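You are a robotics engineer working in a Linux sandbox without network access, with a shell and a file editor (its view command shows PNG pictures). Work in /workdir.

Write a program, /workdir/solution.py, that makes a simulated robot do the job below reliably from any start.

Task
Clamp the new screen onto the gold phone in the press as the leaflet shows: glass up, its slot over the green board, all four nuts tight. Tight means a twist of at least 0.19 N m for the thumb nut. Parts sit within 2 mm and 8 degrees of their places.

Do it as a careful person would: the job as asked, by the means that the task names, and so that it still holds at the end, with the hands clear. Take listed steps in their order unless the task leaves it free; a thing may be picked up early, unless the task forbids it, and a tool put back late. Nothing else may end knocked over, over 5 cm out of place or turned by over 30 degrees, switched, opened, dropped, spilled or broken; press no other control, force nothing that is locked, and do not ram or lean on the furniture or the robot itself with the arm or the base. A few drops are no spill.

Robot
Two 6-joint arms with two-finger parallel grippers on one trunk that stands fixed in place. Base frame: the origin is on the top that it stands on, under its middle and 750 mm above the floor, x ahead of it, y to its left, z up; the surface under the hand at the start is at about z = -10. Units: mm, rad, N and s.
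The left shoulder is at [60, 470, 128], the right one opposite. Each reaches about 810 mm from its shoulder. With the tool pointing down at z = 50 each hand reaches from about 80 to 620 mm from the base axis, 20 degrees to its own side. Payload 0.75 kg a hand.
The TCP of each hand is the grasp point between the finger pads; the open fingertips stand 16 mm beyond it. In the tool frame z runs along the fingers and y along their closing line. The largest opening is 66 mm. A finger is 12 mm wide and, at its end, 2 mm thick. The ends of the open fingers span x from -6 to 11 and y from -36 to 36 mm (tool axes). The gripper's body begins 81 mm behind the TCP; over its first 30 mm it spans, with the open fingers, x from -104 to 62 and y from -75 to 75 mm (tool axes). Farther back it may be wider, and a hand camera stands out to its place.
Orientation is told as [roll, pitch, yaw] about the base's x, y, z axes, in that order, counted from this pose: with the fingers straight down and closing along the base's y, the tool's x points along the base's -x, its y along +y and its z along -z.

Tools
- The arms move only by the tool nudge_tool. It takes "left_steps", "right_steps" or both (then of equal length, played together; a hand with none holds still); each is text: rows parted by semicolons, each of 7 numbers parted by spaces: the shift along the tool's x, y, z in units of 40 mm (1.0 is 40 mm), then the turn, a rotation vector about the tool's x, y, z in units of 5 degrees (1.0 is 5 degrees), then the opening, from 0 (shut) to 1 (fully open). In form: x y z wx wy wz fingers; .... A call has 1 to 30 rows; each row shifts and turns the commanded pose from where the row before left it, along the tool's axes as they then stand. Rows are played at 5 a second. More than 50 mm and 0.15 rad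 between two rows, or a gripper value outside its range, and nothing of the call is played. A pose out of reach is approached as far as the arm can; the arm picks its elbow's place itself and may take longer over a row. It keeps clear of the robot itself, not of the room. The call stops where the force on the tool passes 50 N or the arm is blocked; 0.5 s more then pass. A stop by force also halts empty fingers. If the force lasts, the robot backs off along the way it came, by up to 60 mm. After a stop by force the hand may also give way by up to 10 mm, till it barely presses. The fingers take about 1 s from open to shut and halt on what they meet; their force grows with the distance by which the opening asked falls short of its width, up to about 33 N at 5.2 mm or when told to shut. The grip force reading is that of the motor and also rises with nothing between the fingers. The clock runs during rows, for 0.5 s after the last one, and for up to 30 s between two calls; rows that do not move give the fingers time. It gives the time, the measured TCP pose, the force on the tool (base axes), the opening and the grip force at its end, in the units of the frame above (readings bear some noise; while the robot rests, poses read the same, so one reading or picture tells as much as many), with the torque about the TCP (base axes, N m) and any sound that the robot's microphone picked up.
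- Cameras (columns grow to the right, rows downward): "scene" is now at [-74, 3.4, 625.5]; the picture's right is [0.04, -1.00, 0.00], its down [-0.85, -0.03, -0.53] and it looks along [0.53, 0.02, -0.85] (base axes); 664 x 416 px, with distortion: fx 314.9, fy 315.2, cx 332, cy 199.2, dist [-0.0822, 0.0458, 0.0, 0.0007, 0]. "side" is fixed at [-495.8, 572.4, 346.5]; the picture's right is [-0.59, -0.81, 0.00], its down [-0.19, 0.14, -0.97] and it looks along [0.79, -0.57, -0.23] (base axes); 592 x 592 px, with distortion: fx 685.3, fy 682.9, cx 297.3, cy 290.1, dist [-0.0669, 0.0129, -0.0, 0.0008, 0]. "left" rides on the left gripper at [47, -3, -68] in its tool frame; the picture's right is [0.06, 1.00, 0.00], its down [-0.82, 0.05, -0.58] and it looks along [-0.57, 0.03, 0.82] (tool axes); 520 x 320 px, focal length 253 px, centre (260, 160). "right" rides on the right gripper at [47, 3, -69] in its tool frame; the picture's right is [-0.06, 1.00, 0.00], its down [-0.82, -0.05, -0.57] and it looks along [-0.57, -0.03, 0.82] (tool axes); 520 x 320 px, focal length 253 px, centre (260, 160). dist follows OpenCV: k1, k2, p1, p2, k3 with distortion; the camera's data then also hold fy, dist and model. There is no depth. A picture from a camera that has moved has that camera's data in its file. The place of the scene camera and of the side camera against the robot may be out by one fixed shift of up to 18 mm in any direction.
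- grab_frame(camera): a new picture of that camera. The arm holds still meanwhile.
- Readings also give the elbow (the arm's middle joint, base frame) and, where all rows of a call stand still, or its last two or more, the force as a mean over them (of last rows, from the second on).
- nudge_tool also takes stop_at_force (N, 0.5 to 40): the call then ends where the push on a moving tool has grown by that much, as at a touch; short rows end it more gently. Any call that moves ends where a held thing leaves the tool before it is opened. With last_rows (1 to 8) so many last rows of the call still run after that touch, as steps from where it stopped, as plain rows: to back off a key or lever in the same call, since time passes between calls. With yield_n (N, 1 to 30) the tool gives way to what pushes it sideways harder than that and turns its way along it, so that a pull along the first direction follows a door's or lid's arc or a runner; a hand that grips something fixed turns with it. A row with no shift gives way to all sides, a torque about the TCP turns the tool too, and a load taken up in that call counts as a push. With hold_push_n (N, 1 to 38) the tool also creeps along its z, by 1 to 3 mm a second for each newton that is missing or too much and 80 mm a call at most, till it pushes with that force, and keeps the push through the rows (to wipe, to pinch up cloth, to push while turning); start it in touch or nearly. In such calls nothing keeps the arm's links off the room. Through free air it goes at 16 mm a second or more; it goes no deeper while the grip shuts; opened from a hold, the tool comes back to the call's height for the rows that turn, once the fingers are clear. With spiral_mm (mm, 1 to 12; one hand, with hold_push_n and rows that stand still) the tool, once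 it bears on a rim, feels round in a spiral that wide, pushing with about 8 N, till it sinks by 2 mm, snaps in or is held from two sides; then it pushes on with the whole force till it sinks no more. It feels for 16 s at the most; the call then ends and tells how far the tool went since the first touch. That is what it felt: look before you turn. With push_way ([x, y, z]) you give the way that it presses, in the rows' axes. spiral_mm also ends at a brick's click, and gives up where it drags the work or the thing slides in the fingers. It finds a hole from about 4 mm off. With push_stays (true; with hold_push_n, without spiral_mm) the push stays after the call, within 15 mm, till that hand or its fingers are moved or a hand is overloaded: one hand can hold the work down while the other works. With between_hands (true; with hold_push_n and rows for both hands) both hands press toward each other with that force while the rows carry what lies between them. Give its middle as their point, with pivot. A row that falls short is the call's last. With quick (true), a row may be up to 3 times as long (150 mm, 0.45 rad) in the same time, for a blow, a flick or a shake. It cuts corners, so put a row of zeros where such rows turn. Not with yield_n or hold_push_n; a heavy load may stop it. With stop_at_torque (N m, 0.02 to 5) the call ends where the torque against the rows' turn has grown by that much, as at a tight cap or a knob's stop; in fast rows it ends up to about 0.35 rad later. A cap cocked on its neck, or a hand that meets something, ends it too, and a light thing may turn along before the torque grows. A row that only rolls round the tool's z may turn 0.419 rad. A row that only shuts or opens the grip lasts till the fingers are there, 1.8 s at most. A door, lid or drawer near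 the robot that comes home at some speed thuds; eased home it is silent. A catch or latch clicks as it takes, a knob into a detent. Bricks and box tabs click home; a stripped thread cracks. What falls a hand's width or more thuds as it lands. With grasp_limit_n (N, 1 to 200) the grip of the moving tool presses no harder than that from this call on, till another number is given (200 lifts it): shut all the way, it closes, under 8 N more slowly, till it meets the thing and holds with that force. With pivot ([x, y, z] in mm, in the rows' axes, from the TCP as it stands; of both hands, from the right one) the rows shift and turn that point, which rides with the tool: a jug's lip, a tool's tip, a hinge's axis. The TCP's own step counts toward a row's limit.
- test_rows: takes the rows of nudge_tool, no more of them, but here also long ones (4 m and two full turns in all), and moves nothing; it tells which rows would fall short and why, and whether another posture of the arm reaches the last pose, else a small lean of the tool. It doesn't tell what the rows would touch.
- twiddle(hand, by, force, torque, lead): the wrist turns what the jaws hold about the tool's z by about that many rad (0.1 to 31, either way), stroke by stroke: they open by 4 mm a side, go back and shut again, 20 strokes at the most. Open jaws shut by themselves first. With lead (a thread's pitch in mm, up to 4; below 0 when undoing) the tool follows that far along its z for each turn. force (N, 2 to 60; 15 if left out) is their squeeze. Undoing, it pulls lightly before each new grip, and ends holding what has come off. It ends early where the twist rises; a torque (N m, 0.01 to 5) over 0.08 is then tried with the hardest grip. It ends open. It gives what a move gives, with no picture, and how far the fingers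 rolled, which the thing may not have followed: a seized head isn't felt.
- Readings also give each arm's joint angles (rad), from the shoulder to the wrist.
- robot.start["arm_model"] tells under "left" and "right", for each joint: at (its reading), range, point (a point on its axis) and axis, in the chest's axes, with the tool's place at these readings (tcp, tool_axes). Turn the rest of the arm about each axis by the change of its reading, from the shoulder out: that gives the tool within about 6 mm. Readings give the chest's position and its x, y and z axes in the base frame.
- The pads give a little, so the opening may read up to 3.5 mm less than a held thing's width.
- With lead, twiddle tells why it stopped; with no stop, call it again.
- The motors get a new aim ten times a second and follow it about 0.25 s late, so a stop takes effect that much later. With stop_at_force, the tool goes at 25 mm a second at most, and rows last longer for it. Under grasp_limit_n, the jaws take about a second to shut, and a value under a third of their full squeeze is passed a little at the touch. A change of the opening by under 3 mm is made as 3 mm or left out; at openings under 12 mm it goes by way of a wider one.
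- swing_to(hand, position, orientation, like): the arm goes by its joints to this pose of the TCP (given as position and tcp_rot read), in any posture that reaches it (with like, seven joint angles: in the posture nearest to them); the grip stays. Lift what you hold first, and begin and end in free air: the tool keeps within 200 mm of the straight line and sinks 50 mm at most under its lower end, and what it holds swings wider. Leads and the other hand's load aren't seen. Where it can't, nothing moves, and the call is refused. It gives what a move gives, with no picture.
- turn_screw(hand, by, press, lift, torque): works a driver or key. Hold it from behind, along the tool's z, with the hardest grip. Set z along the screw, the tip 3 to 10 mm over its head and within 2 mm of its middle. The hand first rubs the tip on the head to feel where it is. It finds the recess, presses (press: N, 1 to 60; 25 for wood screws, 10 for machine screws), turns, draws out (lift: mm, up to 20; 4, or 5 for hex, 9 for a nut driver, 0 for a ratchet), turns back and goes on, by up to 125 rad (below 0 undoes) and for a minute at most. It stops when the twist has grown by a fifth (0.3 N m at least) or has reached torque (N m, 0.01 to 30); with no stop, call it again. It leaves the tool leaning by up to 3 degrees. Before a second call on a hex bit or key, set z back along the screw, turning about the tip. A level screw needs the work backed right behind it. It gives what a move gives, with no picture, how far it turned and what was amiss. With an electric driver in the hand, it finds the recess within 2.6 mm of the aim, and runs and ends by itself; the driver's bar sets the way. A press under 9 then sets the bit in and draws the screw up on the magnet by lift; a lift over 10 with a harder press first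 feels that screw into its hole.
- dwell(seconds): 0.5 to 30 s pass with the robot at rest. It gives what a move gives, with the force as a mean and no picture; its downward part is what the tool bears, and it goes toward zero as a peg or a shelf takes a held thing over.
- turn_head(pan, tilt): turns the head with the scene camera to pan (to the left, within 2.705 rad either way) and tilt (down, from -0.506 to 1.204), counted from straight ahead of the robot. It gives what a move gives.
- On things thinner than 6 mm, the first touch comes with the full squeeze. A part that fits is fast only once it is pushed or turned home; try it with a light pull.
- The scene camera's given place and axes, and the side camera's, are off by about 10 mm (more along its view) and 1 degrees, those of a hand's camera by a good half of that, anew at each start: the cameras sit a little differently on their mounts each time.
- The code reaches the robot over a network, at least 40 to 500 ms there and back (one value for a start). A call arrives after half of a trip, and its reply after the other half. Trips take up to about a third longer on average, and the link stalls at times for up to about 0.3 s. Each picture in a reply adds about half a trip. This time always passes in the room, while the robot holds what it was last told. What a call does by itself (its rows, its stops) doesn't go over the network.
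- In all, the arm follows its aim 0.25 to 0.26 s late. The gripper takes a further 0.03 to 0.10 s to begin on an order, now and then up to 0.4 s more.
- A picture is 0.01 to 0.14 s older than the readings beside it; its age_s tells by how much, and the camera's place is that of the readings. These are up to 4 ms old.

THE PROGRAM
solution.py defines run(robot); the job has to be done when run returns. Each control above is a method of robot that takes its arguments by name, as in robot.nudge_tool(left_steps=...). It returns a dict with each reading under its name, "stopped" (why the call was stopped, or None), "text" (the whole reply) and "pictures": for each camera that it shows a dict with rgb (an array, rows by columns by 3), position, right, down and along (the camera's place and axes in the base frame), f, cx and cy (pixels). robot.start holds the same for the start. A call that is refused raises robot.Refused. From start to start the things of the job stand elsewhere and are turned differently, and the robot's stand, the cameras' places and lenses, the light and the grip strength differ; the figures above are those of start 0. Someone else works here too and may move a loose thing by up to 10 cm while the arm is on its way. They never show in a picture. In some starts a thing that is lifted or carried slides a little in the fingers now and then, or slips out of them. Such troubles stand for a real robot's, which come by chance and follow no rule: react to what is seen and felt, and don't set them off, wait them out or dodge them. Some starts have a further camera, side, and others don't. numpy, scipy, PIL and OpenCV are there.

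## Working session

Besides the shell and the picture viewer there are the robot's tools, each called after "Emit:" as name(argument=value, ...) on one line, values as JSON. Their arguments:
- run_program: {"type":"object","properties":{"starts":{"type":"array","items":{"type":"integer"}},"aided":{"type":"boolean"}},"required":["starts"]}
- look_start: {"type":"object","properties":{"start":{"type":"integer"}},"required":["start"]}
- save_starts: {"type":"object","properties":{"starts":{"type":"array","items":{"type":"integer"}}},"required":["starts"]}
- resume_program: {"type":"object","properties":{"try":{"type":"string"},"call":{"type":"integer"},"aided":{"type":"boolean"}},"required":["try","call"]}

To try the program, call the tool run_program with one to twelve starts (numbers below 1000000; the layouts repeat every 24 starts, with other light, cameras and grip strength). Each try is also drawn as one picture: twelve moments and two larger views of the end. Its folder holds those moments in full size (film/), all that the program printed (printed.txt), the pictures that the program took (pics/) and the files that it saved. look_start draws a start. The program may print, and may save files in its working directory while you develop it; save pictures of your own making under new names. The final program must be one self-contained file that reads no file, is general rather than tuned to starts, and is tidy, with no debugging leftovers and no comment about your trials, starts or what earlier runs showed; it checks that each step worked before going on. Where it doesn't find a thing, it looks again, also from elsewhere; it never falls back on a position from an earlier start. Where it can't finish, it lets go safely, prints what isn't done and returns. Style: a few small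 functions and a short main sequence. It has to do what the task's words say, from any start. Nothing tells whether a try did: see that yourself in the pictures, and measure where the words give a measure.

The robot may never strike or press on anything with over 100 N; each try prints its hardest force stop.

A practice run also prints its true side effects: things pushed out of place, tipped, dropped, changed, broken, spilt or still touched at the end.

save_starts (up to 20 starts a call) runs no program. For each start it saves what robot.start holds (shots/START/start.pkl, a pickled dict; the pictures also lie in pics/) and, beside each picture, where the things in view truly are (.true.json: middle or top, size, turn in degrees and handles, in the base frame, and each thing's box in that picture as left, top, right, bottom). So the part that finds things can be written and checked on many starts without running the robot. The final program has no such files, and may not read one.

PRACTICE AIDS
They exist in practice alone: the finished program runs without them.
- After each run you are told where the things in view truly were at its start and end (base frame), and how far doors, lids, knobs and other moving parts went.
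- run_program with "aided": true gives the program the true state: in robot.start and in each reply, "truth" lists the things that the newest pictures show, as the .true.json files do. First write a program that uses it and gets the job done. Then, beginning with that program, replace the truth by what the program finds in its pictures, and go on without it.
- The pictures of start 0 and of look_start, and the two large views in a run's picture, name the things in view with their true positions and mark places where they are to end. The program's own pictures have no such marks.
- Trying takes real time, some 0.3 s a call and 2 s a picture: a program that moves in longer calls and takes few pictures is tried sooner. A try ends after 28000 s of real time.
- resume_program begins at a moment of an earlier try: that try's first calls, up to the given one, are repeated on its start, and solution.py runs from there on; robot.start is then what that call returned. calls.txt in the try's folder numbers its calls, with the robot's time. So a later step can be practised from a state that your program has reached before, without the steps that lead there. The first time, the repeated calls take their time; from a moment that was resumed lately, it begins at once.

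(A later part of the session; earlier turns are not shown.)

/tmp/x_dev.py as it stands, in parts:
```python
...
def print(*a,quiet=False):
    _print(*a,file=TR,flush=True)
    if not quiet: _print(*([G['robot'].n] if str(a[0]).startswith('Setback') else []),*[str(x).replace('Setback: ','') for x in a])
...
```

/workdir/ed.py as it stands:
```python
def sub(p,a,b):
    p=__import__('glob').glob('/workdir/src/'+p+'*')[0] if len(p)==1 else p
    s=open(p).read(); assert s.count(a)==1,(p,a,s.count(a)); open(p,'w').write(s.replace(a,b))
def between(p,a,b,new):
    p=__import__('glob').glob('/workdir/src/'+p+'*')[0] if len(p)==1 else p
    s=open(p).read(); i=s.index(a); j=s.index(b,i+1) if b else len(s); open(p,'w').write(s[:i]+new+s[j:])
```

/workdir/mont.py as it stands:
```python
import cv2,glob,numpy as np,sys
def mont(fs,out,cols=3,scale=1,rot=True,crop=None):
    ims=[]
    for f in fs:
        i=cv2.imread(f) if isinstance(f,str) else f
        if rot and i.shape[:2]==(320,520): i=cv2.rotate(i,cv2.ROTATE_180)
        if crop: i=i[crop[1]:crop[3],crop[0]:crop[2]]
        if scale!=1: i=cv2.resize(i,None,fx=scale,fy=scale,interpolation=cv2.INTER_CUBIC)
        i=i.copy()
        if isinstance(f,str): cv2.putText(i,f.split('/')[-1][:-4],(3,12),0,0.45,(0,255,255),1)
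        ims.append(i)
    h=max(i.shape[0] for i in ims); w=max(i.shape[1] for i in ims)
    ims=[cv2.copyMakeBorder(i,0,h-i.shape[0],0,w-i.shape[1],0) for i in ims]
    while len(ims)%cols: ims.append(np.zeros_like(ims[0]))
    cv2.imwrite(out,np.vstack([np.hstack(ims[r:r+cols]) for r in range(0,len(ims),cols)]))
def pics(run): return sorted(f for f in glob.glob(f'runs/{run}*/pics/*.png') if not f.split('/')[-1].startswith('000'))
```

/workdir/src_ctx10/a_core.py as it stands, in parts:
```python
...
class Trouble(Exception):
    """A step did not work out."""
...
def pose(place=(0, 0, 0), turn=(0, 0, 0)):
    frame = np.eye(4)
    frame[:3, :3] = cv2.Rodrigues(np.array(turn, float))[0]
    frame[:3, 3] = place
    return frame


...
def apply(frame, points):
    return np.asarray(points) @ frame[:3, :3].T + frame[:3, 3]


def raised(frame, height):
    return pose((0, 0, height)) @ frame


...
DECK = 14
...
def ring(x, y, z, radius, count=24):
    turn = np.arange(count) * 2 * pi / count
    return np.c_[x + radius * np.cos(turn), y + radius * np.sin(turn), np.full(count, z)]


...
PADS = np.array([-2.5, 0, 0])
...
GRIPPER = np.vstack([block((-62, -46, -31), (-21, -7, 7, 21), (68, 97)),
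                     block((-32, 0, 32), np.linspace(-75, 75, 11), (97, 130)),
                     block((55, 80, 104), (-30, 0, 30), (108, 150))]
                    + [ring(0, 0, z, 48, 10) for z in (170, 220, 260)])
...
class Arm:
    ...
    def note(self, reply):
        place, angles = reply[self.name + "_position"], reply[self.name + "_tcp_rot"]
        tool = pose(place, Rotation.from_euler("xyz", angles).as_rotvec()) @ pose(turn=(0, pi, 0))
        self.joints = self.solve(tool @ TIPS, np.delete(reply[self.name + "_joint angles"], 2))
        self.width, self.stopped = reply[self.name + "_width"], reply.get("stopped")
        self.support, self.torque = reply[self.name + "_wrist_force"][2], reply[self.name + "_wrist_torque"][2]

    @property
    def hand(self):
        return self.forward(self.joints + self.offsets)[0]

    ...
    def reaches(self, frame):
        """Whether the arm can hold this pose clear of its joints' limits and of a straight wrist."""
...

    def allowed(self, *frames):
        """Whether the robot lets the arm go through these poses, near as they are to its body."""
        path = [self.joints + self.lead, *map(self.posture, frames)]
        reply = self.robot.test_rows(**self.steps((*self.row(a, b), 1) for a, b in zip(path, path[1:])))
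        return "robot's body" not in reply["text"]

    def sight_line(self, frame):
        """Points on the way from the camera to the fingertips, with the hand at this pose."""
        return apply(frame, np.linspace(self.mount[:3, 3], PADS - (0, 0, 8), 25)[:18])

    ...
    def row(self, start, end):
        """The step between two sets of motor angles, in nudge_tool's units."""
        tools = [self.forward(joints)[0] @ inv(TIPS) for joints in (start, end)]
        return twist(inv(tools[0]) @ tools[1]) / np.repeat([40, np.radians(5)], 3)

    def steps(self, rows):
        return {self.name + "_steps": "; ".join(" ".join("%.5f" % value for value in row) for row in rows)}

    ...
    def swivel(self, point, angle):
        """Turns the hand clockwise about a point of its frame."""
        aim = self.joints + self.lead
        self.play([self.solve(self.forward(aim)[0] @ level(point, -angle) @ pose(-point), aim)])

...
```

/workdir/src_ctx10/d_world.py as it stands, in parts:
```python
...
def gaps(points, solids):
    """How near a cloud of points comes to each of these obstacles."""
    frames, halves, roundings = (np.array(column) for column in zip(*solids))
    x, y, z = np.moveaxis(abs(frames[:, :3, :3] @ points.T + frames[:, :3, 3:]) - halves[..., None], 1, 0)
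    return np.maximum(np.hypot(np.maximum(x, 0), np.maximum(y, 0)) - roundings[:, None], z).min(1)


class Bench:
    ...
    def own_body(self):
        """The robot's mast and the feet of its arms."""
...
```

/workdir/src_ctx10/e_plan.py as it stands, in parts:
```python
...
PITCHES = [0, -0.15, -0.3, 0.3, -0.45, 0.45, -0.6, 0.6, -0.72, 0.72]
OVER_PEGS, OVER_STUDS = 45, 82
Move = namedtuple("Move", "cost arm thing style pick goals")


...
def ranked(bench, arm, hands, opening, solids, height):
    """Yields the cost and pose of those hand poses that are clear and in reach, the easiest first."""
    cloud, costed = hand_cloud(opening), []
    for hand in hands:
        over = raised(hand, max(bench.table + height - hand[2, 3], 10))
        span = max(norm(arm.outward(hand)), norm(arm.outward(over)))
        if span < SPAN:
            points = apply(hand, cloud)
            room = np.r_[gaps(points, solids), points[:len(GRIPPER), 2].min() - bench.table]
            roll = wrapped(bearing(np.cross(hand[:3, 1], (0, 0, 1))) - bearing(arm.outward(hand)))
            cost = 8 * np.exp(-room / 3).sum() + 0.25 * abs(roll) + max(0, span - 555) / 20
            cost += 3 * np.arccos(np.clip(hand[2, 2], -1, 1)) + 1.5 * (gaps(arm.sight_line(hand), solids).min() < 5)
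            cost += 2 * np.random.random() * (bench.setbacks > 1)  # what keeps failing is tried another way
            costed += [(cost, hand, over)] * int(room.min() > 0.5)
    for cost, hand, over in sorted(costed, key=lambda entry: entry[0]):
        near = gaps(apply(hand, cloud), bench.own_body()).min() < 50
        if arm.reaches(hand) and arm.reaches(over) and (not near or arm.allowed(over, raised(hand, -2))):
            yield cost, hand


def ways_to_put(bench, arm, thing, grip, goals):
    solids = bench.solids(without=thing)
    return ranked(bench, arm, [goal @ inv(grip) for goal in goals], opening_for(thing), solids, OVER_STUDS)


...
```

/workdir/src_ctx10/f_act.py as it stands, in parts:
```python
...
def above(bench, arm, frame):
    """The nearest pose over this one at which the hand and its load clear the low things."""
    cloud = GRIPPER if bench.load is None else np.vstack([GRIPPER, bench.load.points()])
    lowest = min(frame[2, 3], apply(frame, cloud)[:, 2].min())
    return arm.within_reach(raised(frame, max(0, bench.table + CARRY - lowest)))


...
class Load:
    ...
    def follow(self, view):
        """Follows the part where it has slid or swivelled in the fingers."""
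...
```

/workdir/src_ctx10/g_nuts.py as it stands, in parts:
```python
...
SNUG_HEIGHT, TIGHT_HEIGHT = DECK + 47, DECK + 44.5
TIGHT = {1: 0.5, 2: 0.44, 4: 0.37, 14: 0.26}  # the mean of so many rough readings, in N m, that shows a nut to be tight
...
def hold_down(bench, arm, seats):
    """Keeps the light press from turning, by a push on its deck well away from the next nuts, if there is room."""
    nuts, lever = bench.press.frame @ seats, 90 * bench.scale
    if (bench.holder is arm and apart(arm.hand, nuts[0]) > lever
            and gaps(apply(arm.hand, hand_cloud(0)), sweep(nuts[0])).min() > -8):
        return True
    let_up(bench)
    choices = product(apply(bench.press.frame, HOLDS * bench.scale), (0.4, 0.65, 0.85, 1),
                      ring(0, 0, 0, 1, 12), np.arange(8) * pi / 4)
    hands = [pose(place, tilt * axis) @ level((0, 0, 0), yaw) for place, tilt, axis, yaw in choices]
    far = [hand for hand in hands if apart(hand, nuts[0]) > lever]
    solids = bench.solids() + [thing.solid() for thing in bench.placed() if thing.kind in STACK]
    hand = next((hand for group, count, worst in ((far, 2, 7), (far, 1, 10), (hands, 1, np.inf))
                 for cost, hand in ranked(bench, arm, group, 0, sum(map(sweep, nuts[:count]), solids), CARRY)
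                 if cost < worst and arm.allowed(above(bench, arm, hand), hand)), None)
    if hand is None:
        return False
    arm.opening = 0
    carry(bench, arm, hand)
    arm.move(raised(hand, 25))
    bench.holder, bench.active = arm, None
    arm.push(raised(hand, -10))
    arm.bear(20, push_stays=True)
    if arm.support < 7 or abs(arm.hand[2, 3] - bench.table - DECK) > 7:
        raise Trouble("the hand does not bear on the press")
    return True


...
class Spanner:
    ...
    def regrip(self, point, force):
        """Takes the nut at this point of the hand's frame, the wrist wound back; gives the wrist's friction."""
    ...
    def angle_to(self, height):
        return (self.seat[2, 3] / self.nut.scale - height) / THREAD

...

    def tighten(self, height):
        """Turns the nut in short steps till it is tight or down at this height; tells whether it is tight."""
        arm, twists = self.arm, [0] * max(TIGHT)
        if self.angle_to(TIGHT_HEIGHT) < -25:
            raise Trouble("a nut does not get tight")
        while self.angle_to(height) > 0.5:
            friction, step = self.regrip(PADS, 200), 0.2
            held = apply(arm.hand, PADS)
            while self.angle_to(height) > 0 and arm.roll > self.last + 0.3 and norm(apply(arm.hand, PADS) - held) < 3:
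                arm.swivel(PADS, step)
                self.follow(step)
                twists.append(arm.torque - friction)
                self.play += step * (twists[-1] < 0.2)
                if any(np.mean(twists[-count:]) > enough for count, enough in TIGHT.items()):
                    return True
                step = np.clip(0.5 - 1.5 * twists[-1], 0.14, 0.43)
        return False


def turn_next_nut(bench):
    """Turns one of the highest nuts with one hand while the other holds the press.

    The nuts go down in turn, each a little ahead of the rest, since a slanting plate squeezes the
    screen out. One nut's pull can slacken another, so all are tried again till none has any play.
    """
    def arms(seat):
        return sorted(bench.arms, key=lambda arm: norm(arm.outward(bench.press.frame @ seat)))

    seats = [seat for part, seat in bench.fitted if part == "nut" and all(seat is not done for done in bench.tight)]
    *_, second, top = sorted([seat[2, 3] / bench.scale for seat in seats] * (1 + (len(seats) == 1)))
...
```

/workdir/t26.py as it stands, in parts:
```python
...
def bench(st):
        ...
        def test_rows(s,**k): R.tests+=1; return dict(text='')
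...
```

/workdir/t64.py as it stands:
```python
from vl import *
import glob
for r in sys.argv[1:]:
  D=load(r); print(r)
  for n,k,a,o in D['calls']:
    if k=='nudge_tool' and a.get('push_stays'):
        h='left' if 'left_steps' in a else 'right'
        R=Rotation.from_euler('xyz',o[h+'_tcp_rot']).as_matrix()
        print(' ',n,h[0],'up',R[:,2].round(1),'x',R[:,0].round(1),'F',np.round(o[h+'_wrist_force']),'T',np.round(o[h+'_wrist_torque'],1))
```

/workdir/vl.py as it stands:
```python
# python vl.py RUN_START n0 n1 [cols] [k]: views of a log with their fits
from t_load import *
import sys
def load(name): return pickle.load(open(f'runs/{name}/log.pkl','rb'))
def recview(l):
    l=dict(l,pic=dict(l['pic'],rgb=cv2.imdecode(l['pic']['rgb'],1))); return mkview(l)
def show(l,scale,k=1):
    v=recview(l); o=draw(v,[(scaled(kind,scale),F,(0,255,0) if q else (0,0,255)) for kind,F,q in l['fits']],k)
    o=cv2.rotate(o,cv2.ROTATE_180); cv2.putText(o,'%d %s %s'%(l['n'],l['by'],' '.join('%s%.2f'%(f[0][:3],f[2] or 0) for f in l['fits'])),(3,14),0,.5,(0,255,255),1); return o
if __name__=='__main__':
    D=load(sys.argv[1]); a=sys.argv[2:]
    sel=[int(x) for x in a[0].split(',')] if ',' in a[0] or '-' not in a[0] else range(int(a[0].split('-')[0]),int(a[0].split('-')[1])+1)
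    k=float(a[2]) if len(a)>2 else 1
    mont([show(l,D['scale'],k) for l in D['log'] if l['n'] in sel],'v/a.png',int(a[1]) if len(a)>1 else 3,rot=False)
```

```bash
cd /workdir; cat t_load.py | head -50
```

```text
ss (rolls to wrist limit). own strokes (pure roll rows, 8 N) work (run 022); ONE nut screwed down alone tilts bar + lifts stack -> run all down evenly first. roll friction reads +-0.11 Nm. zoom.py RUN n,n cols k half = crops
import glob
exec(''.join(open(f).read() for f in sorted(glob.glob('/workdir/src/*.py'))))
import pickle,time
from mont import mont
np.set_printoptions(suppress=True,precision=2,linewidth=170)
def draw(view,items,k=2,crop=None):
    o=cv2.resize(np.uint8(np.clip((view.image[...,:3]-12)/255,0,1)**.75*255*(.6+.4*view.free[...,None]))[...,::-1],None,fx=k,fy=k,interpolation=cv2.INTER_CUBIC)
    for it in items:
        shape,T=it[:2]; col=it[2] if len(it)>2 else (0,255,0)
        for p in view.pixels(apply(T,shape(apply(inv(T),view.eye))[:,:3])):
            if abs(p).max()<5000: cv2.circle(o,(int((p[0]+.5)*k),int((p[1]+.5)*k)),1 if k>2 else 0,col,-1)
    return o
import json
def loadpic(f):
    j=json.load(open(f[:-4]+'.json')); j['rgb']=cv2.imread(f)[...,::-1]; return j
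def mkview(l):
    return View(l['pic'],l['hand']@l['mount'],[apply(l['hand'],p) for p in finger_bodies(l['width'])])
def rect(v,F,w,h,k=3,grid=20):
    X,Y=np.meshgrid(np.arange(-w,w,1/k),np.arange(h,-h,-1/k))
    im=np.uint8(np.clip(v.read(v.image[...,:3].copy(),v.pixels(apply(F,np.stack([X,Y,0*X],-1))))-12,0,255))[...,::-1].copy()
    for x in range(-(w//grid)*grid,w,grid):
        for y in range(-(h//grid)*grid,h,grid): cv2.circle(im,(int((x+w)*k),int((h-y)*k)),1+(x==0 and y==0),(255,0,0),-1)
    return im
```

```bash
cd /workdir && cat t70.py t65.py; python t70.py 049_start45 049_start47 049_start40 2>&1 | cut -c1-260 | head -70
```

```text
# per nut: grips as angle/peak twist (w = hand walked off)
import sys,re,numpy as np
for r in sys.argv[1:]:
    nuts={}; grips=[]; T=[0,0]; cur=None
    for l in open('runs/%s/trace.txt'%r):
        w=l.replace('[',' ').replace(']',' ').split()
        if len(w)<2: continue
        if w[1]=='turn': T.append(float(w[6])); cur=None
        if w[1]=='swivel':
            if cur is None: cur=[]; grips.append(cur)
            cur.append((float(w[2]),float(w[6])-(T[-1]-T[-2])/2,float(w[10]),float(w[11])))
        if w[1]=='TIGHT':
            G=[np.array(g) for g in grips]; grips=[]
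            nuts.setdefault((w[3][0]=='-',w[4][0]=='-'),[]).append(' '.join('%.1f/%.0f'%(g[:,0].sum(),100*g[:,1].max()) for g in G)+('T' if w[2]=='True' else ''))
    print(r)
    for k,v in nuts.items(): print('  ',' | '.join(v))
# slab landing: predicted vs seen, in the HAND's yaw axes (x away from camera)
from vl import *
np.set_printoptions(suppress=True,precision=1,linewidth=200,sign=' ',floatmode='fixed')
rows={}
for r in sys.argv[1:]:
    D=load(r); s=D['scale']; L=D['log']; S=D['states'][-1]
    arms={}
    for d in S['arms']:
        a=Arm.__new__(Arm); vars(a).update(d); arms[a.name]=a
    for i,l in enumerate(L):
        if l['by']=='confirm' and L[i-1]['by']=='look' and l['fits'][-1][0] in STACK:
            part=l['fits'][-1][0]; p=L[i-1]; f=dict((k,F) for k,F,q in p['fits']); grip=inv(p['hand'])@f[part]; P=f['press']
            mv=[m for m in D['moves'] if p['n']<m['n']<l['n'] and m['by']=='lower'][-1]; a=arms[p['arm']]
            H=a.forward(mv['j']+a.offsets)[0]; sg=np.sign(H[:3,0]@P[:3,0])*np.array([1,1,0])+(0,0,1)
            seat=pose((0,0,(DECK+STACK[part])*s)); rel=lambda P,F:(inv(P@seat)@F)[:3,3]*sg
            out='%s %4d grip%s pred%s'%(r[2:3]+r[9:],l['n'],grip[[0,2],3],rel(P,H@grip))
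            pred=rel(P,H@grip); last=None
            for j in range(i,min(i+6,len(L))):
                v=L[j]
                if v['by'] not in('confirm','find_press'): break
                if j>i and v['by']=='confirm': continue
                P2=[F for k,F,q in v['fits'] if k=='press'][0]; view=recview(v)
                G=P2@seat@level((0,0,0),0 if f[part][:3,0]@P2[:3,0]>0 else pi)
                F,q,_=view.fit(scaled(part,s),G,spread(4,4,2,.003,.003,.06),5)
                out+=' |%s%.2f'%(rel(P2,F),q); last=rel(P2,F)
                if v['by']=='find_press': break
            rows.setdefault(part,[]).append((out,last-pred,last))
for k,v in rows.items():
    print(k,'top-pred',np.mean([x[1] for x in v],0),np.std([x[1] for x in v],0),'top',np.mean([x[2] for x in v],0),np.std([x[2] for x in v],0))
    if k in('pad','plate'): print('\n'.join(x[0] for x in v))
049_start45
   2.8/6 | 5.1/28 | 0.6/31 0.8/47 0.2/43T | 0.7/40 0.6/40 0.5/44 0.2/38T
   2.9/12 | 2.6/12 | 2.6/26 | 0.8/32 0.6/40 0.6/46 | 0.7/40 0.7/38 0.9/40T
   2.7/9 | 2.7/13 | 2.7/12 | 0.9/40 1.0/35 0.7/41T | 0.9/38 0.6/40 0.7/38T
   5.2/8 | 3.9/40 0.6/46T | 0.6/36 2.1/52T
049_start47
   2.7/9 | 1.5/29 1.0/38 0.9/28T
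   2.6/14 | 1.2/42T
   2.7/21 | 0.6/26 1.1/32 0.8/36 | 0.6/26 1.0/38 0.9/45 | 0.7/29 0.7/24 0.8/21 2.6/40 | 0.6/36 0.6/30 0.8/38 1.1/45T
   2.2/8 1.9/48 0.6/42 | 0.5/25 0.6/40 0.6/30 0.4/34 1.0/41 0.6/30 0.5/36 1.0/36 | 0.5/22 0.6/34 0.6/37 0.5/29 0.4/38 0.5/27 0.5/28 0.6/30 0.7/23 | 0.5/33 0.6/34 0.5/40 0.7/24 | 0.5/12 0.6/22 0.5/20 0.9/47
049_start40
   2.7/8 | 1.8/71T | 0.2/80T
   2.6/10 | 1.9/57T | 0.2/52T
   1.9/8 0.6/0 | 1.4/22 1.3/36 | 0.8/48T
   5.1/26 | 0.2/72T | 0.2/72T
```

```bash
cd /workdir && diff -rq src src_ctx10; grep -n -E "^step|TROUBLE|Setback|note|pad \[" runs/049_start26/trace.txt | sed -n 1,60p | cut -c1-170; cat t62.py
```

```text
28:step 0 peg call 54 t 101
83:step 1 peg call 124 t 297
114:step 2 peg call 167 t 340
147:step 3 peg call 207 t 387
160:   TROUBLE 232 fit_in
161:Setback: the peg lies too far off in the hand.
179:step 3 peg call 244 t 428
230:step 4 peg call 309 t 502
268:step 5 peg call 365 t 566
303:step 6 phone call 429 t 636
345:step 7 screen call 479 t 712
385:step 8 pad call 514 t 783
395:   564 pad [ 198. -376.] q0.97 right (-0.15, -35) cost 9.2 RELAY [ 165. -105.]
400:   !! note 571 2 (row 2: the arm would meet the robot's body; short by 3.0 mm and 0.0 rad)
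403:   !! note 573  (row 2: the arm would meet the robot's body; short by 15.0 mm and 0.0 rad)
405:   !! note 574 3 (row 3: the arm would meet the robot's body; short by 4.0 mm and 0.0 rad)
408:   !! note 576 3 (row 3: the arm would meet the robot's body; short by 4.0 mm and 0.0 rad)
410:   TROUBLE 576 pick
411:Setback: the fingers do not get round the pad.
423:step 8 pad call 581 t 833
432:   631 pad [ 197. -379.] q0.98 right (-0.15, -35) cost 9.2 RELAY [ 165. -105.]
437:   !! note 638 2 (row 2: the arm would meet the robot's body; short by 5.0 mm and 0.0 rad)
441:   !! note 642  (row 2: the arm would meet the robot's body; short by 13.0 mm and 0.0 rad)
446:   TROUBLE 645 pick
447:Setback: the fingers do not get round the pad.
459:step 8 pad call 650 t 878
468:   700 pad [ 197. -379.] q0.98 right (-0.3, -35) cost 11.1 RELAY [ 165. -105.]
473:   !! note 707  (row 3: the arm would meet the robot's body; short by 10.0 mm and 0.0 rad)
478:   !! note 713  (row 2: the arm would meet the robot's body; short by 18.0 mm and 0.0 rad)
483:   TROUBLE 716 pick
484:Setback: the fingers do not get round the pad.
496:step 8 pad call 722 t 932
505:   772 pad [ 198. -379.] q0.99 right (0, -35) cost 10.0 RELAY [ 165. -105.]
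510:   !! note 778  (row 3: the arm would meet the robot's body; short by 18.0 mm and 0.0 rad)
514:   !! note 782  (row 2: the arm would meet the robot's body; short by 16.0 mm and 0.0 rad)
517:   !! note 784 3 (row 3: the arm would meet the robot's body; short by 5.0 mm and 0.0 rad)
520:   TROUBLE 785 pick
521:Setback: the fingers do not get round the pad.
533:step 8 pad call 790 t 982
542:   839 pad [ 196. -378.] q0.99 right (0, -35) cost 9.1 RELAY [ 165. -105.]
547:   !! note 846  (row 2: the arm would meet the robot's body; short by 10.0 mm and 0.0 rad)
550:   !! note 848  (row 2: the arm would meet the robot's body; short by 18.0 mm and 0.0 rad)
555:   TROUBLE 851 pick
556:Setback: the fingers do not get round the pad.
568:step 8 pad call 856 t 1029
577:   906 pad [ 197. -379.] q0.99 right (-0.3, -35) cost 10.5 RELAY [ 165. -105.]
582:   !! note 913  (row 3: the arm would meet the robot's body; short by 10.0 mm and 0.0 rad)
599:   955 pad [ 167. -105.] q1.00 right (0, 0) cost 5.6 
626:      982 CONFIRM pad [-1.4 -1.6  0.6]
627:step 9 plate call 982 t 1134
686:   TROUBLE 1037 confirm
687:Setback: the plate does not lie on its seat.
698:step 9 plate call 1041 t 1251
740:step 10 bar call 1078 t 1306
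782:step 11 bar call 1114 t 1355
813:step 12 washer call 1142 t 1394
845:step 13 washer call 1193 t 1458
876:step 14 washer call 1238 t 1510
883:   TROUBLE 1250 pick
884:Setback: the washer is not under the hand.
from vl import *
D=load(sys.argv[1])
for n,k,a,o in D['calls']:
    if int(sys.argv[2])<=n<=int(sys.argv[3]) and k!='grab_frame':
        h='left' if 'left_steps' in a else 'right'
        if k=='test_rows': print(n,k,h,o['text'][:300].replace('\n',' | '))
        else: print(n,h[0],o[h+'_position'],np.degrees(o[h+'_tcp_rot']).round(1),np.round(o[h+'_joint angles'],2).tolist(),o[h+'_width'],[l[:200] for l in o['text'].split('\n') if 'reach' in l])
```

```bash
cd /workdir && python t62.py 049_start26 519 577 | cut -c1-250 | awk 'NR<6 || NR>38' ; ./tt 049_start26 564 577; python t62.py 049_start26 906 920 | cut -c1-250
```

```text
519 test_rows right right hand would fall short: row 2 (row 2: the arm would meet the robot's body; short by 41.0 mm and 0.017 rad; no clear posture reaches the last pose from here; it does with the tool turned by [-0.262, 0.017, 0.035] rad about the
520 test_rows right right hand would fall short: row 2 (row 2: the arm would meet the robot's body; short by 41.0 mm and 0.017 rad; no clear posture reaches the last pose from here; it does with the tool turned by [-0.157, 0.192, 0.07] rad about the 
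521 test_rows right right hand would fall short: row 2 (row 2: the arm would meet the robot's body; short by 42.0 mm and 0.017 rad; no clear posture reaches the last pose from here; it does with the tool turned by [-0.157, 0.192, 0.105] rad about the
522 test_rows right right hand would fall short: row 2 (row 2: the arm would meet the robot's body; short by 43.0 mm and 0.017 rad; no clear posture reaches the last pose from here; it does with the tool turned by [-0.157, 0.192, 0.105] rad about the
523 test_rows right right hand would fall short: row 2 (row 2: the arm would meet the robot's body; short by 42.0 mm and 0.035 rad; no clear posture reaches the last pose from here; it does with the tool turned by [-0.244, 0.0, 0.087] rad about the b
557 test_rows right every row is in reach
558 test_rows right every row is in reach
559 test_rows right every row is in reach
560 test_rows right every row is in reach
561 test_rows right every row is in reach
562 test_rows right every row is in reach
563 test_rows right right hand would fall short: row 2 (row 2: the arm would meet the robot's body; short by 30.0 mm and 0.017 rad; no clear posture reaches the last pose from here; it does with the tool turned by [-0.122, 0.157, -0.175] rad about th
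564 test_rows right right hand would fall short: row 2 (row 2: the arm would meet the robot's body; short by 31.0 mm and 0.017 rad; no clear posture reaches the last pose from here; it does with the tool turned by [-0.227, -0.017, -0.122] rad about t
565 l [304.5, 393.6, 201.8] [-2.6 -1.3  0.1] [0.27, -0.36, 0.0, 2.02, 0.04, 1.44, 0.27] 65.9 []
566 r [246.7, -441.6, 127.6] [  0.5  -4.9 124.6] [0.08, -0.48, 0.0, 2.37, 0.07, 1.3, -2.12] 65.9 []
567 r [244.7, -442.4, 125.1] [  0.5  -5.1 128.2] [0.07, -0.48, 0.0, 2.38, 0.07, 1.3, -2.19] 65.9 []
569 r [244.7, -442.4, 125.1] [  0.5  -5.1 128.2] [0.07, -0.48, 0.0, 2.38, 0.07, 1.3, -2.19] 65.9 []
570 r [223.6, -414.6, 58.4] [  0.1  -5.3 129.4] [0.23, -0.42, 0.0, 2.59, 0.1, 1.02, -2.08] 65.9 []
571 r [223.8, -413.4, 45.0] [  0.1  -5.7 129.1] [0.23, -0.38, 0.0, 2.61, 0.11, 0.95, -2.09] 65.9 ["right hand out of reach, approached as far as the arm can: row 2 (row 2: the arm would meet the robot's body; short by 3.0 mm and 0.0 rad)"]
573 r [223.8, -413.2, 44.7] [  0.   -5.7 129.1] [0.23, -0.38, 0.0, 2.61, 0.11, 0.95, -2.09] 65.9 ["right hand out of reach, approached as far as the arm can: row 2 (row 2: the arm would meet the robot's body; short by 15.0 mm and 0.0 rad)"]
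574 r [223.2, -413.8, 49.1] [  0.   -5.2 128.6] [0.24, -0.4, 0.0, 2.61, 0.1, 0.97, -2.07] 65.9 ["right hand out of reach, approached as far as the arm can: row 3 (row 3: the arm would meet the robot's body; short by 4.0 mm and 0.0 rad)"]
575 r [223.0, -413.6, 47.2] [  0.3  -5.4 128.8] [0.24, -0.38, 0.0, 2.61, 0.1, 0.96, -2.07] 65.9 []
576 r [222.2, -413.3, 50.8] [  0.   -5.3 128.2] [0.24, -0.4, 0.0, 2.61, 0.1, 0.98, -2.06] 65.9 ["right hand out of reach, approached as far as the arm can: row 3 (row 3: the arm would meet the robot's body; short by 4.0 mm and 0.0 rad)"]
577 r [222.2, -413.3, 50.6] [  0.   -5.3 128.2] [0.24, -0.4, 0.0, 2.61, 0.1, 0.98, -2.06] 65.9 []
 564 pad [ 198. -376.] q0.97 right (-0.15, -35) cost 9.2 RELAY [ 165. -105.]
 565 move z190.0 [-2. -2.1 -3.1 -1.2 0.2 -0.4] F [ 6.5 -3.7 2.5]
 567 move z110.0 [ 1.4 -1.3 0.6 0.1 -0. 0.1] F [5.8 1.8 3. ]
 569 grip 65.9 0.1
 570 move z45.0 [-0.5 -0.8 -0.9 -0.3 0. 0.4] F [0.3 2.1 3.4]
 !! note 571 2 (row 2: the arm would meet the robot's body; short by 3.0 mm and 0.0 rad)
 571 move z11.9 [-0.3 0.1 18.9 -0.1 0.2 -0.1] F [0.6 1.9 4.6]
 572 refit pad 0.96 [-0.1 0.1 -0.4 0.2 0.1 0.1] z-0.2
 !! note 573 (row 2: the arm would meet the robot's body; short by 15.0 mm and 0.0 rad)
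 573 pick z0.9 [-0.2 -0.2 29.7 -0.1 -0.1 -0. ] F [0.8 2.3 2.8]
 !! note 574 3 (row 3: the arm would meet the robot's body; short by 4.0 mm and 0.0 rad)
 574 lower z1.4 [-0.6 -0.6 33.4 -0.4 -0.2 -0.5] F [ 2.4 -2.2 4. ]
 575 lower z-0.6 [-0.9 -0.5 33.6 -0.4 0.1 -0.2] F [1. 1.2 3.7]
 !! note 576 3 (row 3: the arm would meet the robot's body; short by 4.0 mm and 0.0 rad)
 576 lower z-2.6 [-1.7 -0. 39.1 -0.3 -0.1 -0.8] F [1.5 0.4 3.8]
 TROUBLE 576 pick
Setback: the fingers do not get round the pad.
 577 grip 65.9 0.0
906 test_rows right right hand would fall short: row 2 (row 2: the arm would meet the robot's body; short by 28.0 mm and 0.0 rad; no clear posture reaches the last pose from here; it does with the tool turned by [-0.227, -0.017, -0.122] rad about the
907 l [302.5, 395.7, 204.7] [-2.6 -1.1  0.5] [0.27, -0.36, 0.0, 2.02, 0.04, 1.46, 0.27] 65.9 []
908 r [233.6, -416.0, 134.9] [  2.7 -11.4 114.8] [0.11, -0.48, 0.0, 2.36, 0.18, 1.37, -1.94] 65.9 []
909 r [225.8, -416.3, 125.9] [ -0.1 -13.3 128.2] [0.09, -0.49, 0.0, 2.4, 0.2, 1.36, -2.21] 65.9 []
911 r [225.8, -416.3, 125.9] [ -0.1 -13.3 128.2] [0.09, -0.49, 0.0, 2.4, 0.2, 1.36, -2.21] 65.9 []
912 r [224.0, -418.5, 56.7] [  0.5 -14.5 128.8] [0.07, -0.33, 0.0, 2.55, 0.23, 1.09, -2.3] 65.9 []
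913 r [222.6, -416.1, 31.3] [  0.3 -14.5 129.3] [0.08, -0.26, 0.0, 2.6, 0.25, 0.97, -2.34] 65.9 ["right hand out of reach, approached as far as the arm can: row 3 (row 3: the arm would meet the robot's body; short by 10.0 mm and 0.0 rad)"]
915 r [223.4, -416.3, 30.7] [  0.1 -14.3 129.6] [0.08, -0.26, 0.0, 2.6, 0.25, 0.96, -2.34] 65.9 []
917 r [224.7, -416.5, 15.0] [  0.1 -14.1 129.4] [0.08, -0.2, 0.0, 2.62, 0.26, 0.88, -2.36] 65.9 []
919 r [224.2, -416.8, 14.9] [  0.2 -14.  129.4] [0.08, -0.2, 0.0, 2.62, 0.26, 0.88, -2.36] 62.8 []
920 r [225.0, -416.8, 15.1] [  0.2 -13.5 129.4] [0.09, -0.21, 0.0, 2.62, 0.25, 0.88, -2.35] 53.8 []
```

```bash
cd /workdir && cat > t71.py <<'E'
# poses that test_rows was asked about
from vl import *
D=load(sys.argv[1]); last={}
for n,k,a,o in D['calls']:
    if k=='nudge_tool': last=o
    if int(sys.argv[2])<=n<=int(sys.argv[3]) and k=='test_rows':
        h='left' if 'left_steps' in a else 'right'
        T=pose(last[h+'_position'],Rotation.from_euler('xyz',last[h+'_tcp_rot']).as_rotvec())@pose(turn=(0,pi,0))
        for r in a[h+'_steps'].split(';'):
            r=np.array(r.split(),float); T=T@pose(r[:3]*40,np.radians(r[3:6]*5))
        print(n,h[0],T[:3,3].round(1),Rotation.from_matrix((T@pose(turn=(0,pi,0)))[:3,:3]).as_euler('xyz',degrees=True).round(),o['text'][:110].replace('hand would fall short','').replace("the arm would meet the robot's",''))
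E
python t71.py 049_start26 515 564 | awk 'NR<22 || NR>40' | cut -c1-130
```

```text
519 r [ 199.3 -384.5    9.1] [  1. -15. 130.] right : row 2 (row 2:  body; short by 41.0 mm and 0.017 rad
520 r [ 202.  -388.5    7.6] [ -1.  15. -50.] right : row 2 (row 2:  body; short by 41.0 mm and 0.017 rad
521 r [ 198.6 -388.     7.7] [  1. -23. 130.] right : row 2 (row 2:  body; short by 42.0 mm and 0.017 rad
522 r [ 201.  -391.8    5.5] [ -1.  24. -50.] right : row 2 (row 2:  body; short by 43.0 mm and 0.017 rad
523 r [ 197.9 -390.8    6. ] [  1. -32. 129.] right : row 2 (row 2:  body; short by 42.0 mm and 0.035 rad
524 r [ 200.1 -394.2    3.2] [ -1.  32. -51.] right : row 2 (row 2:  body; short by 45.0 mm and 0.017 rad
525 r [ 222.6 -409.    10.2] [ -0.  -2. -50.] right : row 2 (row 2:  body; short by 24.0 mm and 0.0 rad; 
526 r [ 219.8 -404.7   10.3] [  0.   2. 130.] right : row 2 (row 2:  body; short by 19.0 mm and 0.0 rad; 
527 r [ 219.6 -409.7    9.9] [  1.  -6. 130.] every row is in reach
528 r [ 219.  -413.8    8.9] [  1. -15. 130.] every row is in reach
529 r [ 221.7 -417.7    7.4] [ -1.  15. -50.] every row is in reach
530 r [ 218.5 -417.     7.6] [  1. -24. 129.] every row is in reach
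531 r [ 215.7 -385.3   10.1] [ -0. -41. -49.] right : row 2 (row 2:  body; short by 30.0 mm and 0.017 rad
532 r [ 213.3 -382.2    6.7] [  0.  41. 131.] right : row 2 (row 2:  body; short by 31.0 mm and 0.017 rad
533 r [ 159.3 -100.2   10. ] [  -0.    2. -175.] right : row 1, 2 (row 1: joint 6 at its end (1 is at the shoulder); short by 129.
534 l [ 164.2 -110.8   14.6] [   2.   -1. -179.] every row is in reach
535 r [164.1  38.   38.6] [  0. -19.   9.] right : row 1, 2 (row 1: the arm would meet the other arm; short by 127.0 mm and 0.087 
536 r [164.1  38.   38.6] [  0. -19.   9.] right : row 1, 2 (row 1: the arm would meet the other arm; short by 127.0 mm and 0.087 
537 l [170.1  25.   39.4] [ -2. -16.   7.] every row is in reach
538 r [151.3 -96.3  12.6] [  -0.   18. -175.] right : row 1, 2 (row 1: joint 6 at its end (1 is at the shoulder); short by 142.0 m
539 l [ 157.7 -110.5   13.8] [   2.   16. -179.] every row is in reach
559 r [ 219.  -413.8    8.9] [  1. -15. 130.] every row is in reach
560 r [120.7 -96.5  14.6] [  1. -18.   5.] every row is in reach
561 r [ 221.7 -417.7    7.4] [ -1.  15. -50.] every row is in reach
562 r [ 218.5 -417.     7.6] [  1. -24. 129.] every row is in reach
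563 r [ 215.7 -385.3   10.1] [ -0. -41. -49.] right : row 2 (row 2:  body; short by 30.0 mm and 0.017 rad
564 r [ 213.3 -382.2    6.7] [  0.  41. 131.] right : row 2 (row 2:  body; short by 31.0 mm and 0.017 rad
```

```bash
cd /workdir && cat > p11.py <<'E'
from ed import *
# 1 hold / allowed
between('a','    def allowed(self','    def sight_line','''    def allowed(self, over, frame, margin):
        """Whether the robot lets the arm come down to a pose near its body, and stray this far from it."""
        strays = [pose(place) @ frame for place in ring(0, 0, -2 - margin / 2, margin, 4)]
        path = [self.joints + self.lead, *map(self.posture, [over, *strays])]
        reply = self.robot.test_rows(**self.steps((*self.row(a, b), 1) for a, b in zip(path, path[1:])))
        return "robot's body" not in reply["text"]

''')
sub('a','''        self.support, self.torque = reply[self.name + "_wrist_force"][2], reply[self.name + "_wrist_torque"][2]
''','''        self.support = reply[self.name + "_wrist_force"][2]
        *self.tipping, self.torque = reply[self.name + "_wrist_torque"]
''')
between('e','    for cost, hand, over in sorted(costed','\n\ndef ways_to_put','''    for margin, (cost, hand, over) in product((MARGIN, 0), sorted(costed, key=lambda entry: entry[0])):
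        near = gaps(apply(hand, cloud), bench.own_body()).min() < 50
        if (margin or near) and arm.reaches(hand) and arm.reaches(over):
            if not near or arm.allowed(over, hand, margin):
                yield cost + 4 * (not margin), hand
''')
sub('e','OVER_PEGS, OVER_STUDS = 45, 82\n','OVER_PEGS, OVER_STUDS = 45, 82\nMARGIN = 9\n')
sub('g','''    far = [hand for hand in hands if''','''    hands = [hand for hand in hands if apply(hand, GRIPPER)[:, 2].min() > bench.table + 20]
    far = [hand for hand in hands if''')
sub('g','arm.allowed(above(bench, arm, hand), hand)), None)','arm.allowed(above(bench, arm, hand), raised(hand, -10), MARGIN)), None)')
sub('g','if arm.support < 7 or abs(arm.hand[2, 3] - bench.table - DECK) > 7:','if arm.support < 7 or norm(arm.tipping) > 0.7 or abs(arm.hand[2, 3] - bench.table - DECK) > 7:')
# 2 tighten
between('g','    def tighten(self','\n\ndef turn_next_nut','''    def stroke(self, angle):
        """Turns the nut by this angle with one hard grip, in short steps; yields the twist after each."""
        arm, friction, step = self.arm, self.regrip(PADS, 200), 0.2
        held, start = apply(arm.hand, PADS), arm.roll
        while arm.roll > max(start - angle, self.last + 0.3) and norm(apply(arm.hand, PADS) - held) < 3:
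            arm.swivel(PADS, step)
            self.follow(step)
            torque = arm.torque - friction
            self.play += step * (torque < 0.2 and start - arm.roll > 0.3)
            step = np.clip(0.5 - 1.5 * torque, 0.14, 0.43)
            yield torque

    def tighten(self, height):
        """Turns the nut till it is tight or down at this height; tells whether it is tight.

        Pads that grip poorly roll off a tight nut early in each stroke, before the twist gets high.
        """
        twists, peaks = [0] * max(TIGHT), []
        if self.angle_to(TIGHT_HEIGHT) < -25:
            raise Trouble("a nut does not get tight")
        while self.angle_to(height) > 0.5 or peaks:
            count = len(twists)
            for torque in self.stroke(max(self.angle_to(height), 1.5)):
                twists.append(torque)
                if any(np.mean(twists[-number:]) > enough for number, enough in TIGHT.items()):
                    return True
            rolled_off = self.arm.roll > max(self.first - 1.25, self.last + 0.3)
            peaks = peaks + [max(twists[count:])] if rolled_off and len(peaks) < 6 else []
            if len(peaks) > 2 and np.mean(peaks[-3:]) > 0.29:
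                return True
        return False
''')
E
python p11.py; python t64.py 049_start26 049_start40 049_start41 049_start86 049_start27 2>&1 | cut -c1-400 | head -30; cat tc.py | head -40
```

```text
049_start26
  1463 r up [ 0.6 -0.4  0.7] x [ 0.8  0.2 -0.6] F [-5. -4. 22.] T [-0.1  0.3  0.2]
  1569 r up [ 0.6 -0.4  0.7] x [ 0.8  0.2 -0.6] F [-2. -2. 14.] T [-0.2  0.2  0.1]
  1658 l up [-0.3  0.2  0.9] x [-0.7  0.6 -0.4] F [-2.  7. 23.] T [ 0.3 -0.1  0.1]
  1732 r up [ 0.4 -0.7  0.7] x [-0.1 -0.7 -0.7] F [-2. -1. 22.] T [ 0.1  0.1 -0. ]
  1858 l up [-0.5  0.3  0.8] x [-0.6  0.6 -0.6] F [-1.  8. 26.] T [ 0.1 -0.1  0. ]
  1901 r up [ 0.7 -0.4  0.6] x [ 0.6  0.8 -0.2] F [-12. -13.  23.] T [-1.4 -1.9 -1.1]
  2067 l up [-0.6  0.4  0.7] x [-0.6 -0.8 -0.2] F [ 2.  6. 27.] T [-0.1 -0.  -0.1]
  2110 r up [ 0.7 -0.4  0.6] x [ 0.6  0.8 -0.2] F [-12. -18.  23.] T [-1.4 -2.  -1.4]
049_start40
  1055 r up [ 0.4 -0.7  0.7] x [-0.1 -0.7 -0.7] F [-4. -2. 24.] T [ 0.1  0.1 -0. ]
  1179 l up [0.4 0.6 0.7] x [ 0.6  0.4 -0.7] F [-4.  3. 24.] T [-0.1  0.1  0. ]
  1353 r up [ 0.4 -0.7  0.7] x [-0.1 -0.7 -0.7] F [-5. -3. 23.] T [ 0.2  0.1 -0.1]
  1473 l up [0.4 0.6 0.7] x [-0.1  0.7 -0.7] F [-5.  3. 23.] T [-0.1  0.1  0. ]
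  1527 r up [ 0.4 -0.7  0.7] x [-0.1 -0.7 -0.7] F [-3. -1. 23.] T [ 0.1  0.  -0. ]
  1603 l up [0.4 0.6 0.7] x [-0.1  0.7 -0.7] F [-4.  3. 23.] T [-0.1  0.2 -0. ]
049_start41
  991 l up [0.5 0.3 0.8] x [ 0.8 -0.1 -0.5] F [-11.  13.  24.] T [0.2 0.  0.2]
  1117 l up [-0.5  0.3  0.8] x [-0.8 -0.1 -0.5] F [-7. 14. 26.] T [ 0.3 -0.1  0.2]
  1286 l up [0.4 0.7 0.6] x [ 0.5  0.4 -0.8] F [-3.  2. 21.] T [-0.   0.2 -0.2]
  1384 l up [-0.7  0.4  0.6] x [-0.7 -0.2 -0.7] F [ 2. -0. 24.] T [-0. -0. -0.]
  1490 l up [0.4 0.7 0.6] x [ 0.5  0.4 -0.7] F [-2.  2. 21.] T [-0.1  0.3 -0.1]
049_start86
049_start27
  958 r up [ 0.4 -0.7  0.6] x [ 0.5 -0.4 -0.7] F [-3. -2. 21.] T [ 0.1  0.  -0.1]
  1081 r up [-0.8  0.   0.6] x [0.1 1.  0.1] F [-1.  6.  2.] T [-0.1  0.1 -0. ]
  1096 r up [ 0.7 -0.4  0.6] x [ 0.4 -0.5 -0.8] F [-8. -7. 20.] T [-0.1  0.2  0.1]
  1162 r up [-0.7  0.   0.7] x [0.1 1.  0.1] F [-0.  0.  3.] T [-0.1  0.1  0. ]
  1177 r up [-0.6  0.   0.8] x [ 0.  1. -0.] F [1. 3. 3.] T [-0.2 -0.   0. ]
  1191 r up [-0.6  0.   0.8] x [ 0.  1. -0.] F [-0.  1.  2.] T [-0.2 -0.1  0. ]
# python tc.py RUN a b : readings of calls
from vl import *
D=load(sys.argv[1])
for n,k,a,o in D['calls']:
    if int(sys.argv[2])<=n<=int(sys.argv[3]) and k=='nudge_tool':
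        h='left' if 'left_steps' in a else 'right'
        print(n,h[0],*o[h+'_position'],'|',*np.degrees(o[h+'_tcp_rot']).round(1),'|',*o[h+'_wrist_force'],'|',*o[h+'_wrist_torque'],'|',o[h+'_width'],o[h+'_grasp_force'],*[l for l in o['text'].split('\n') if 'heard' in l],*[v if 'steps' not in k else '%drows'%(v.count(';')+1) for k,v in a.items()])
```

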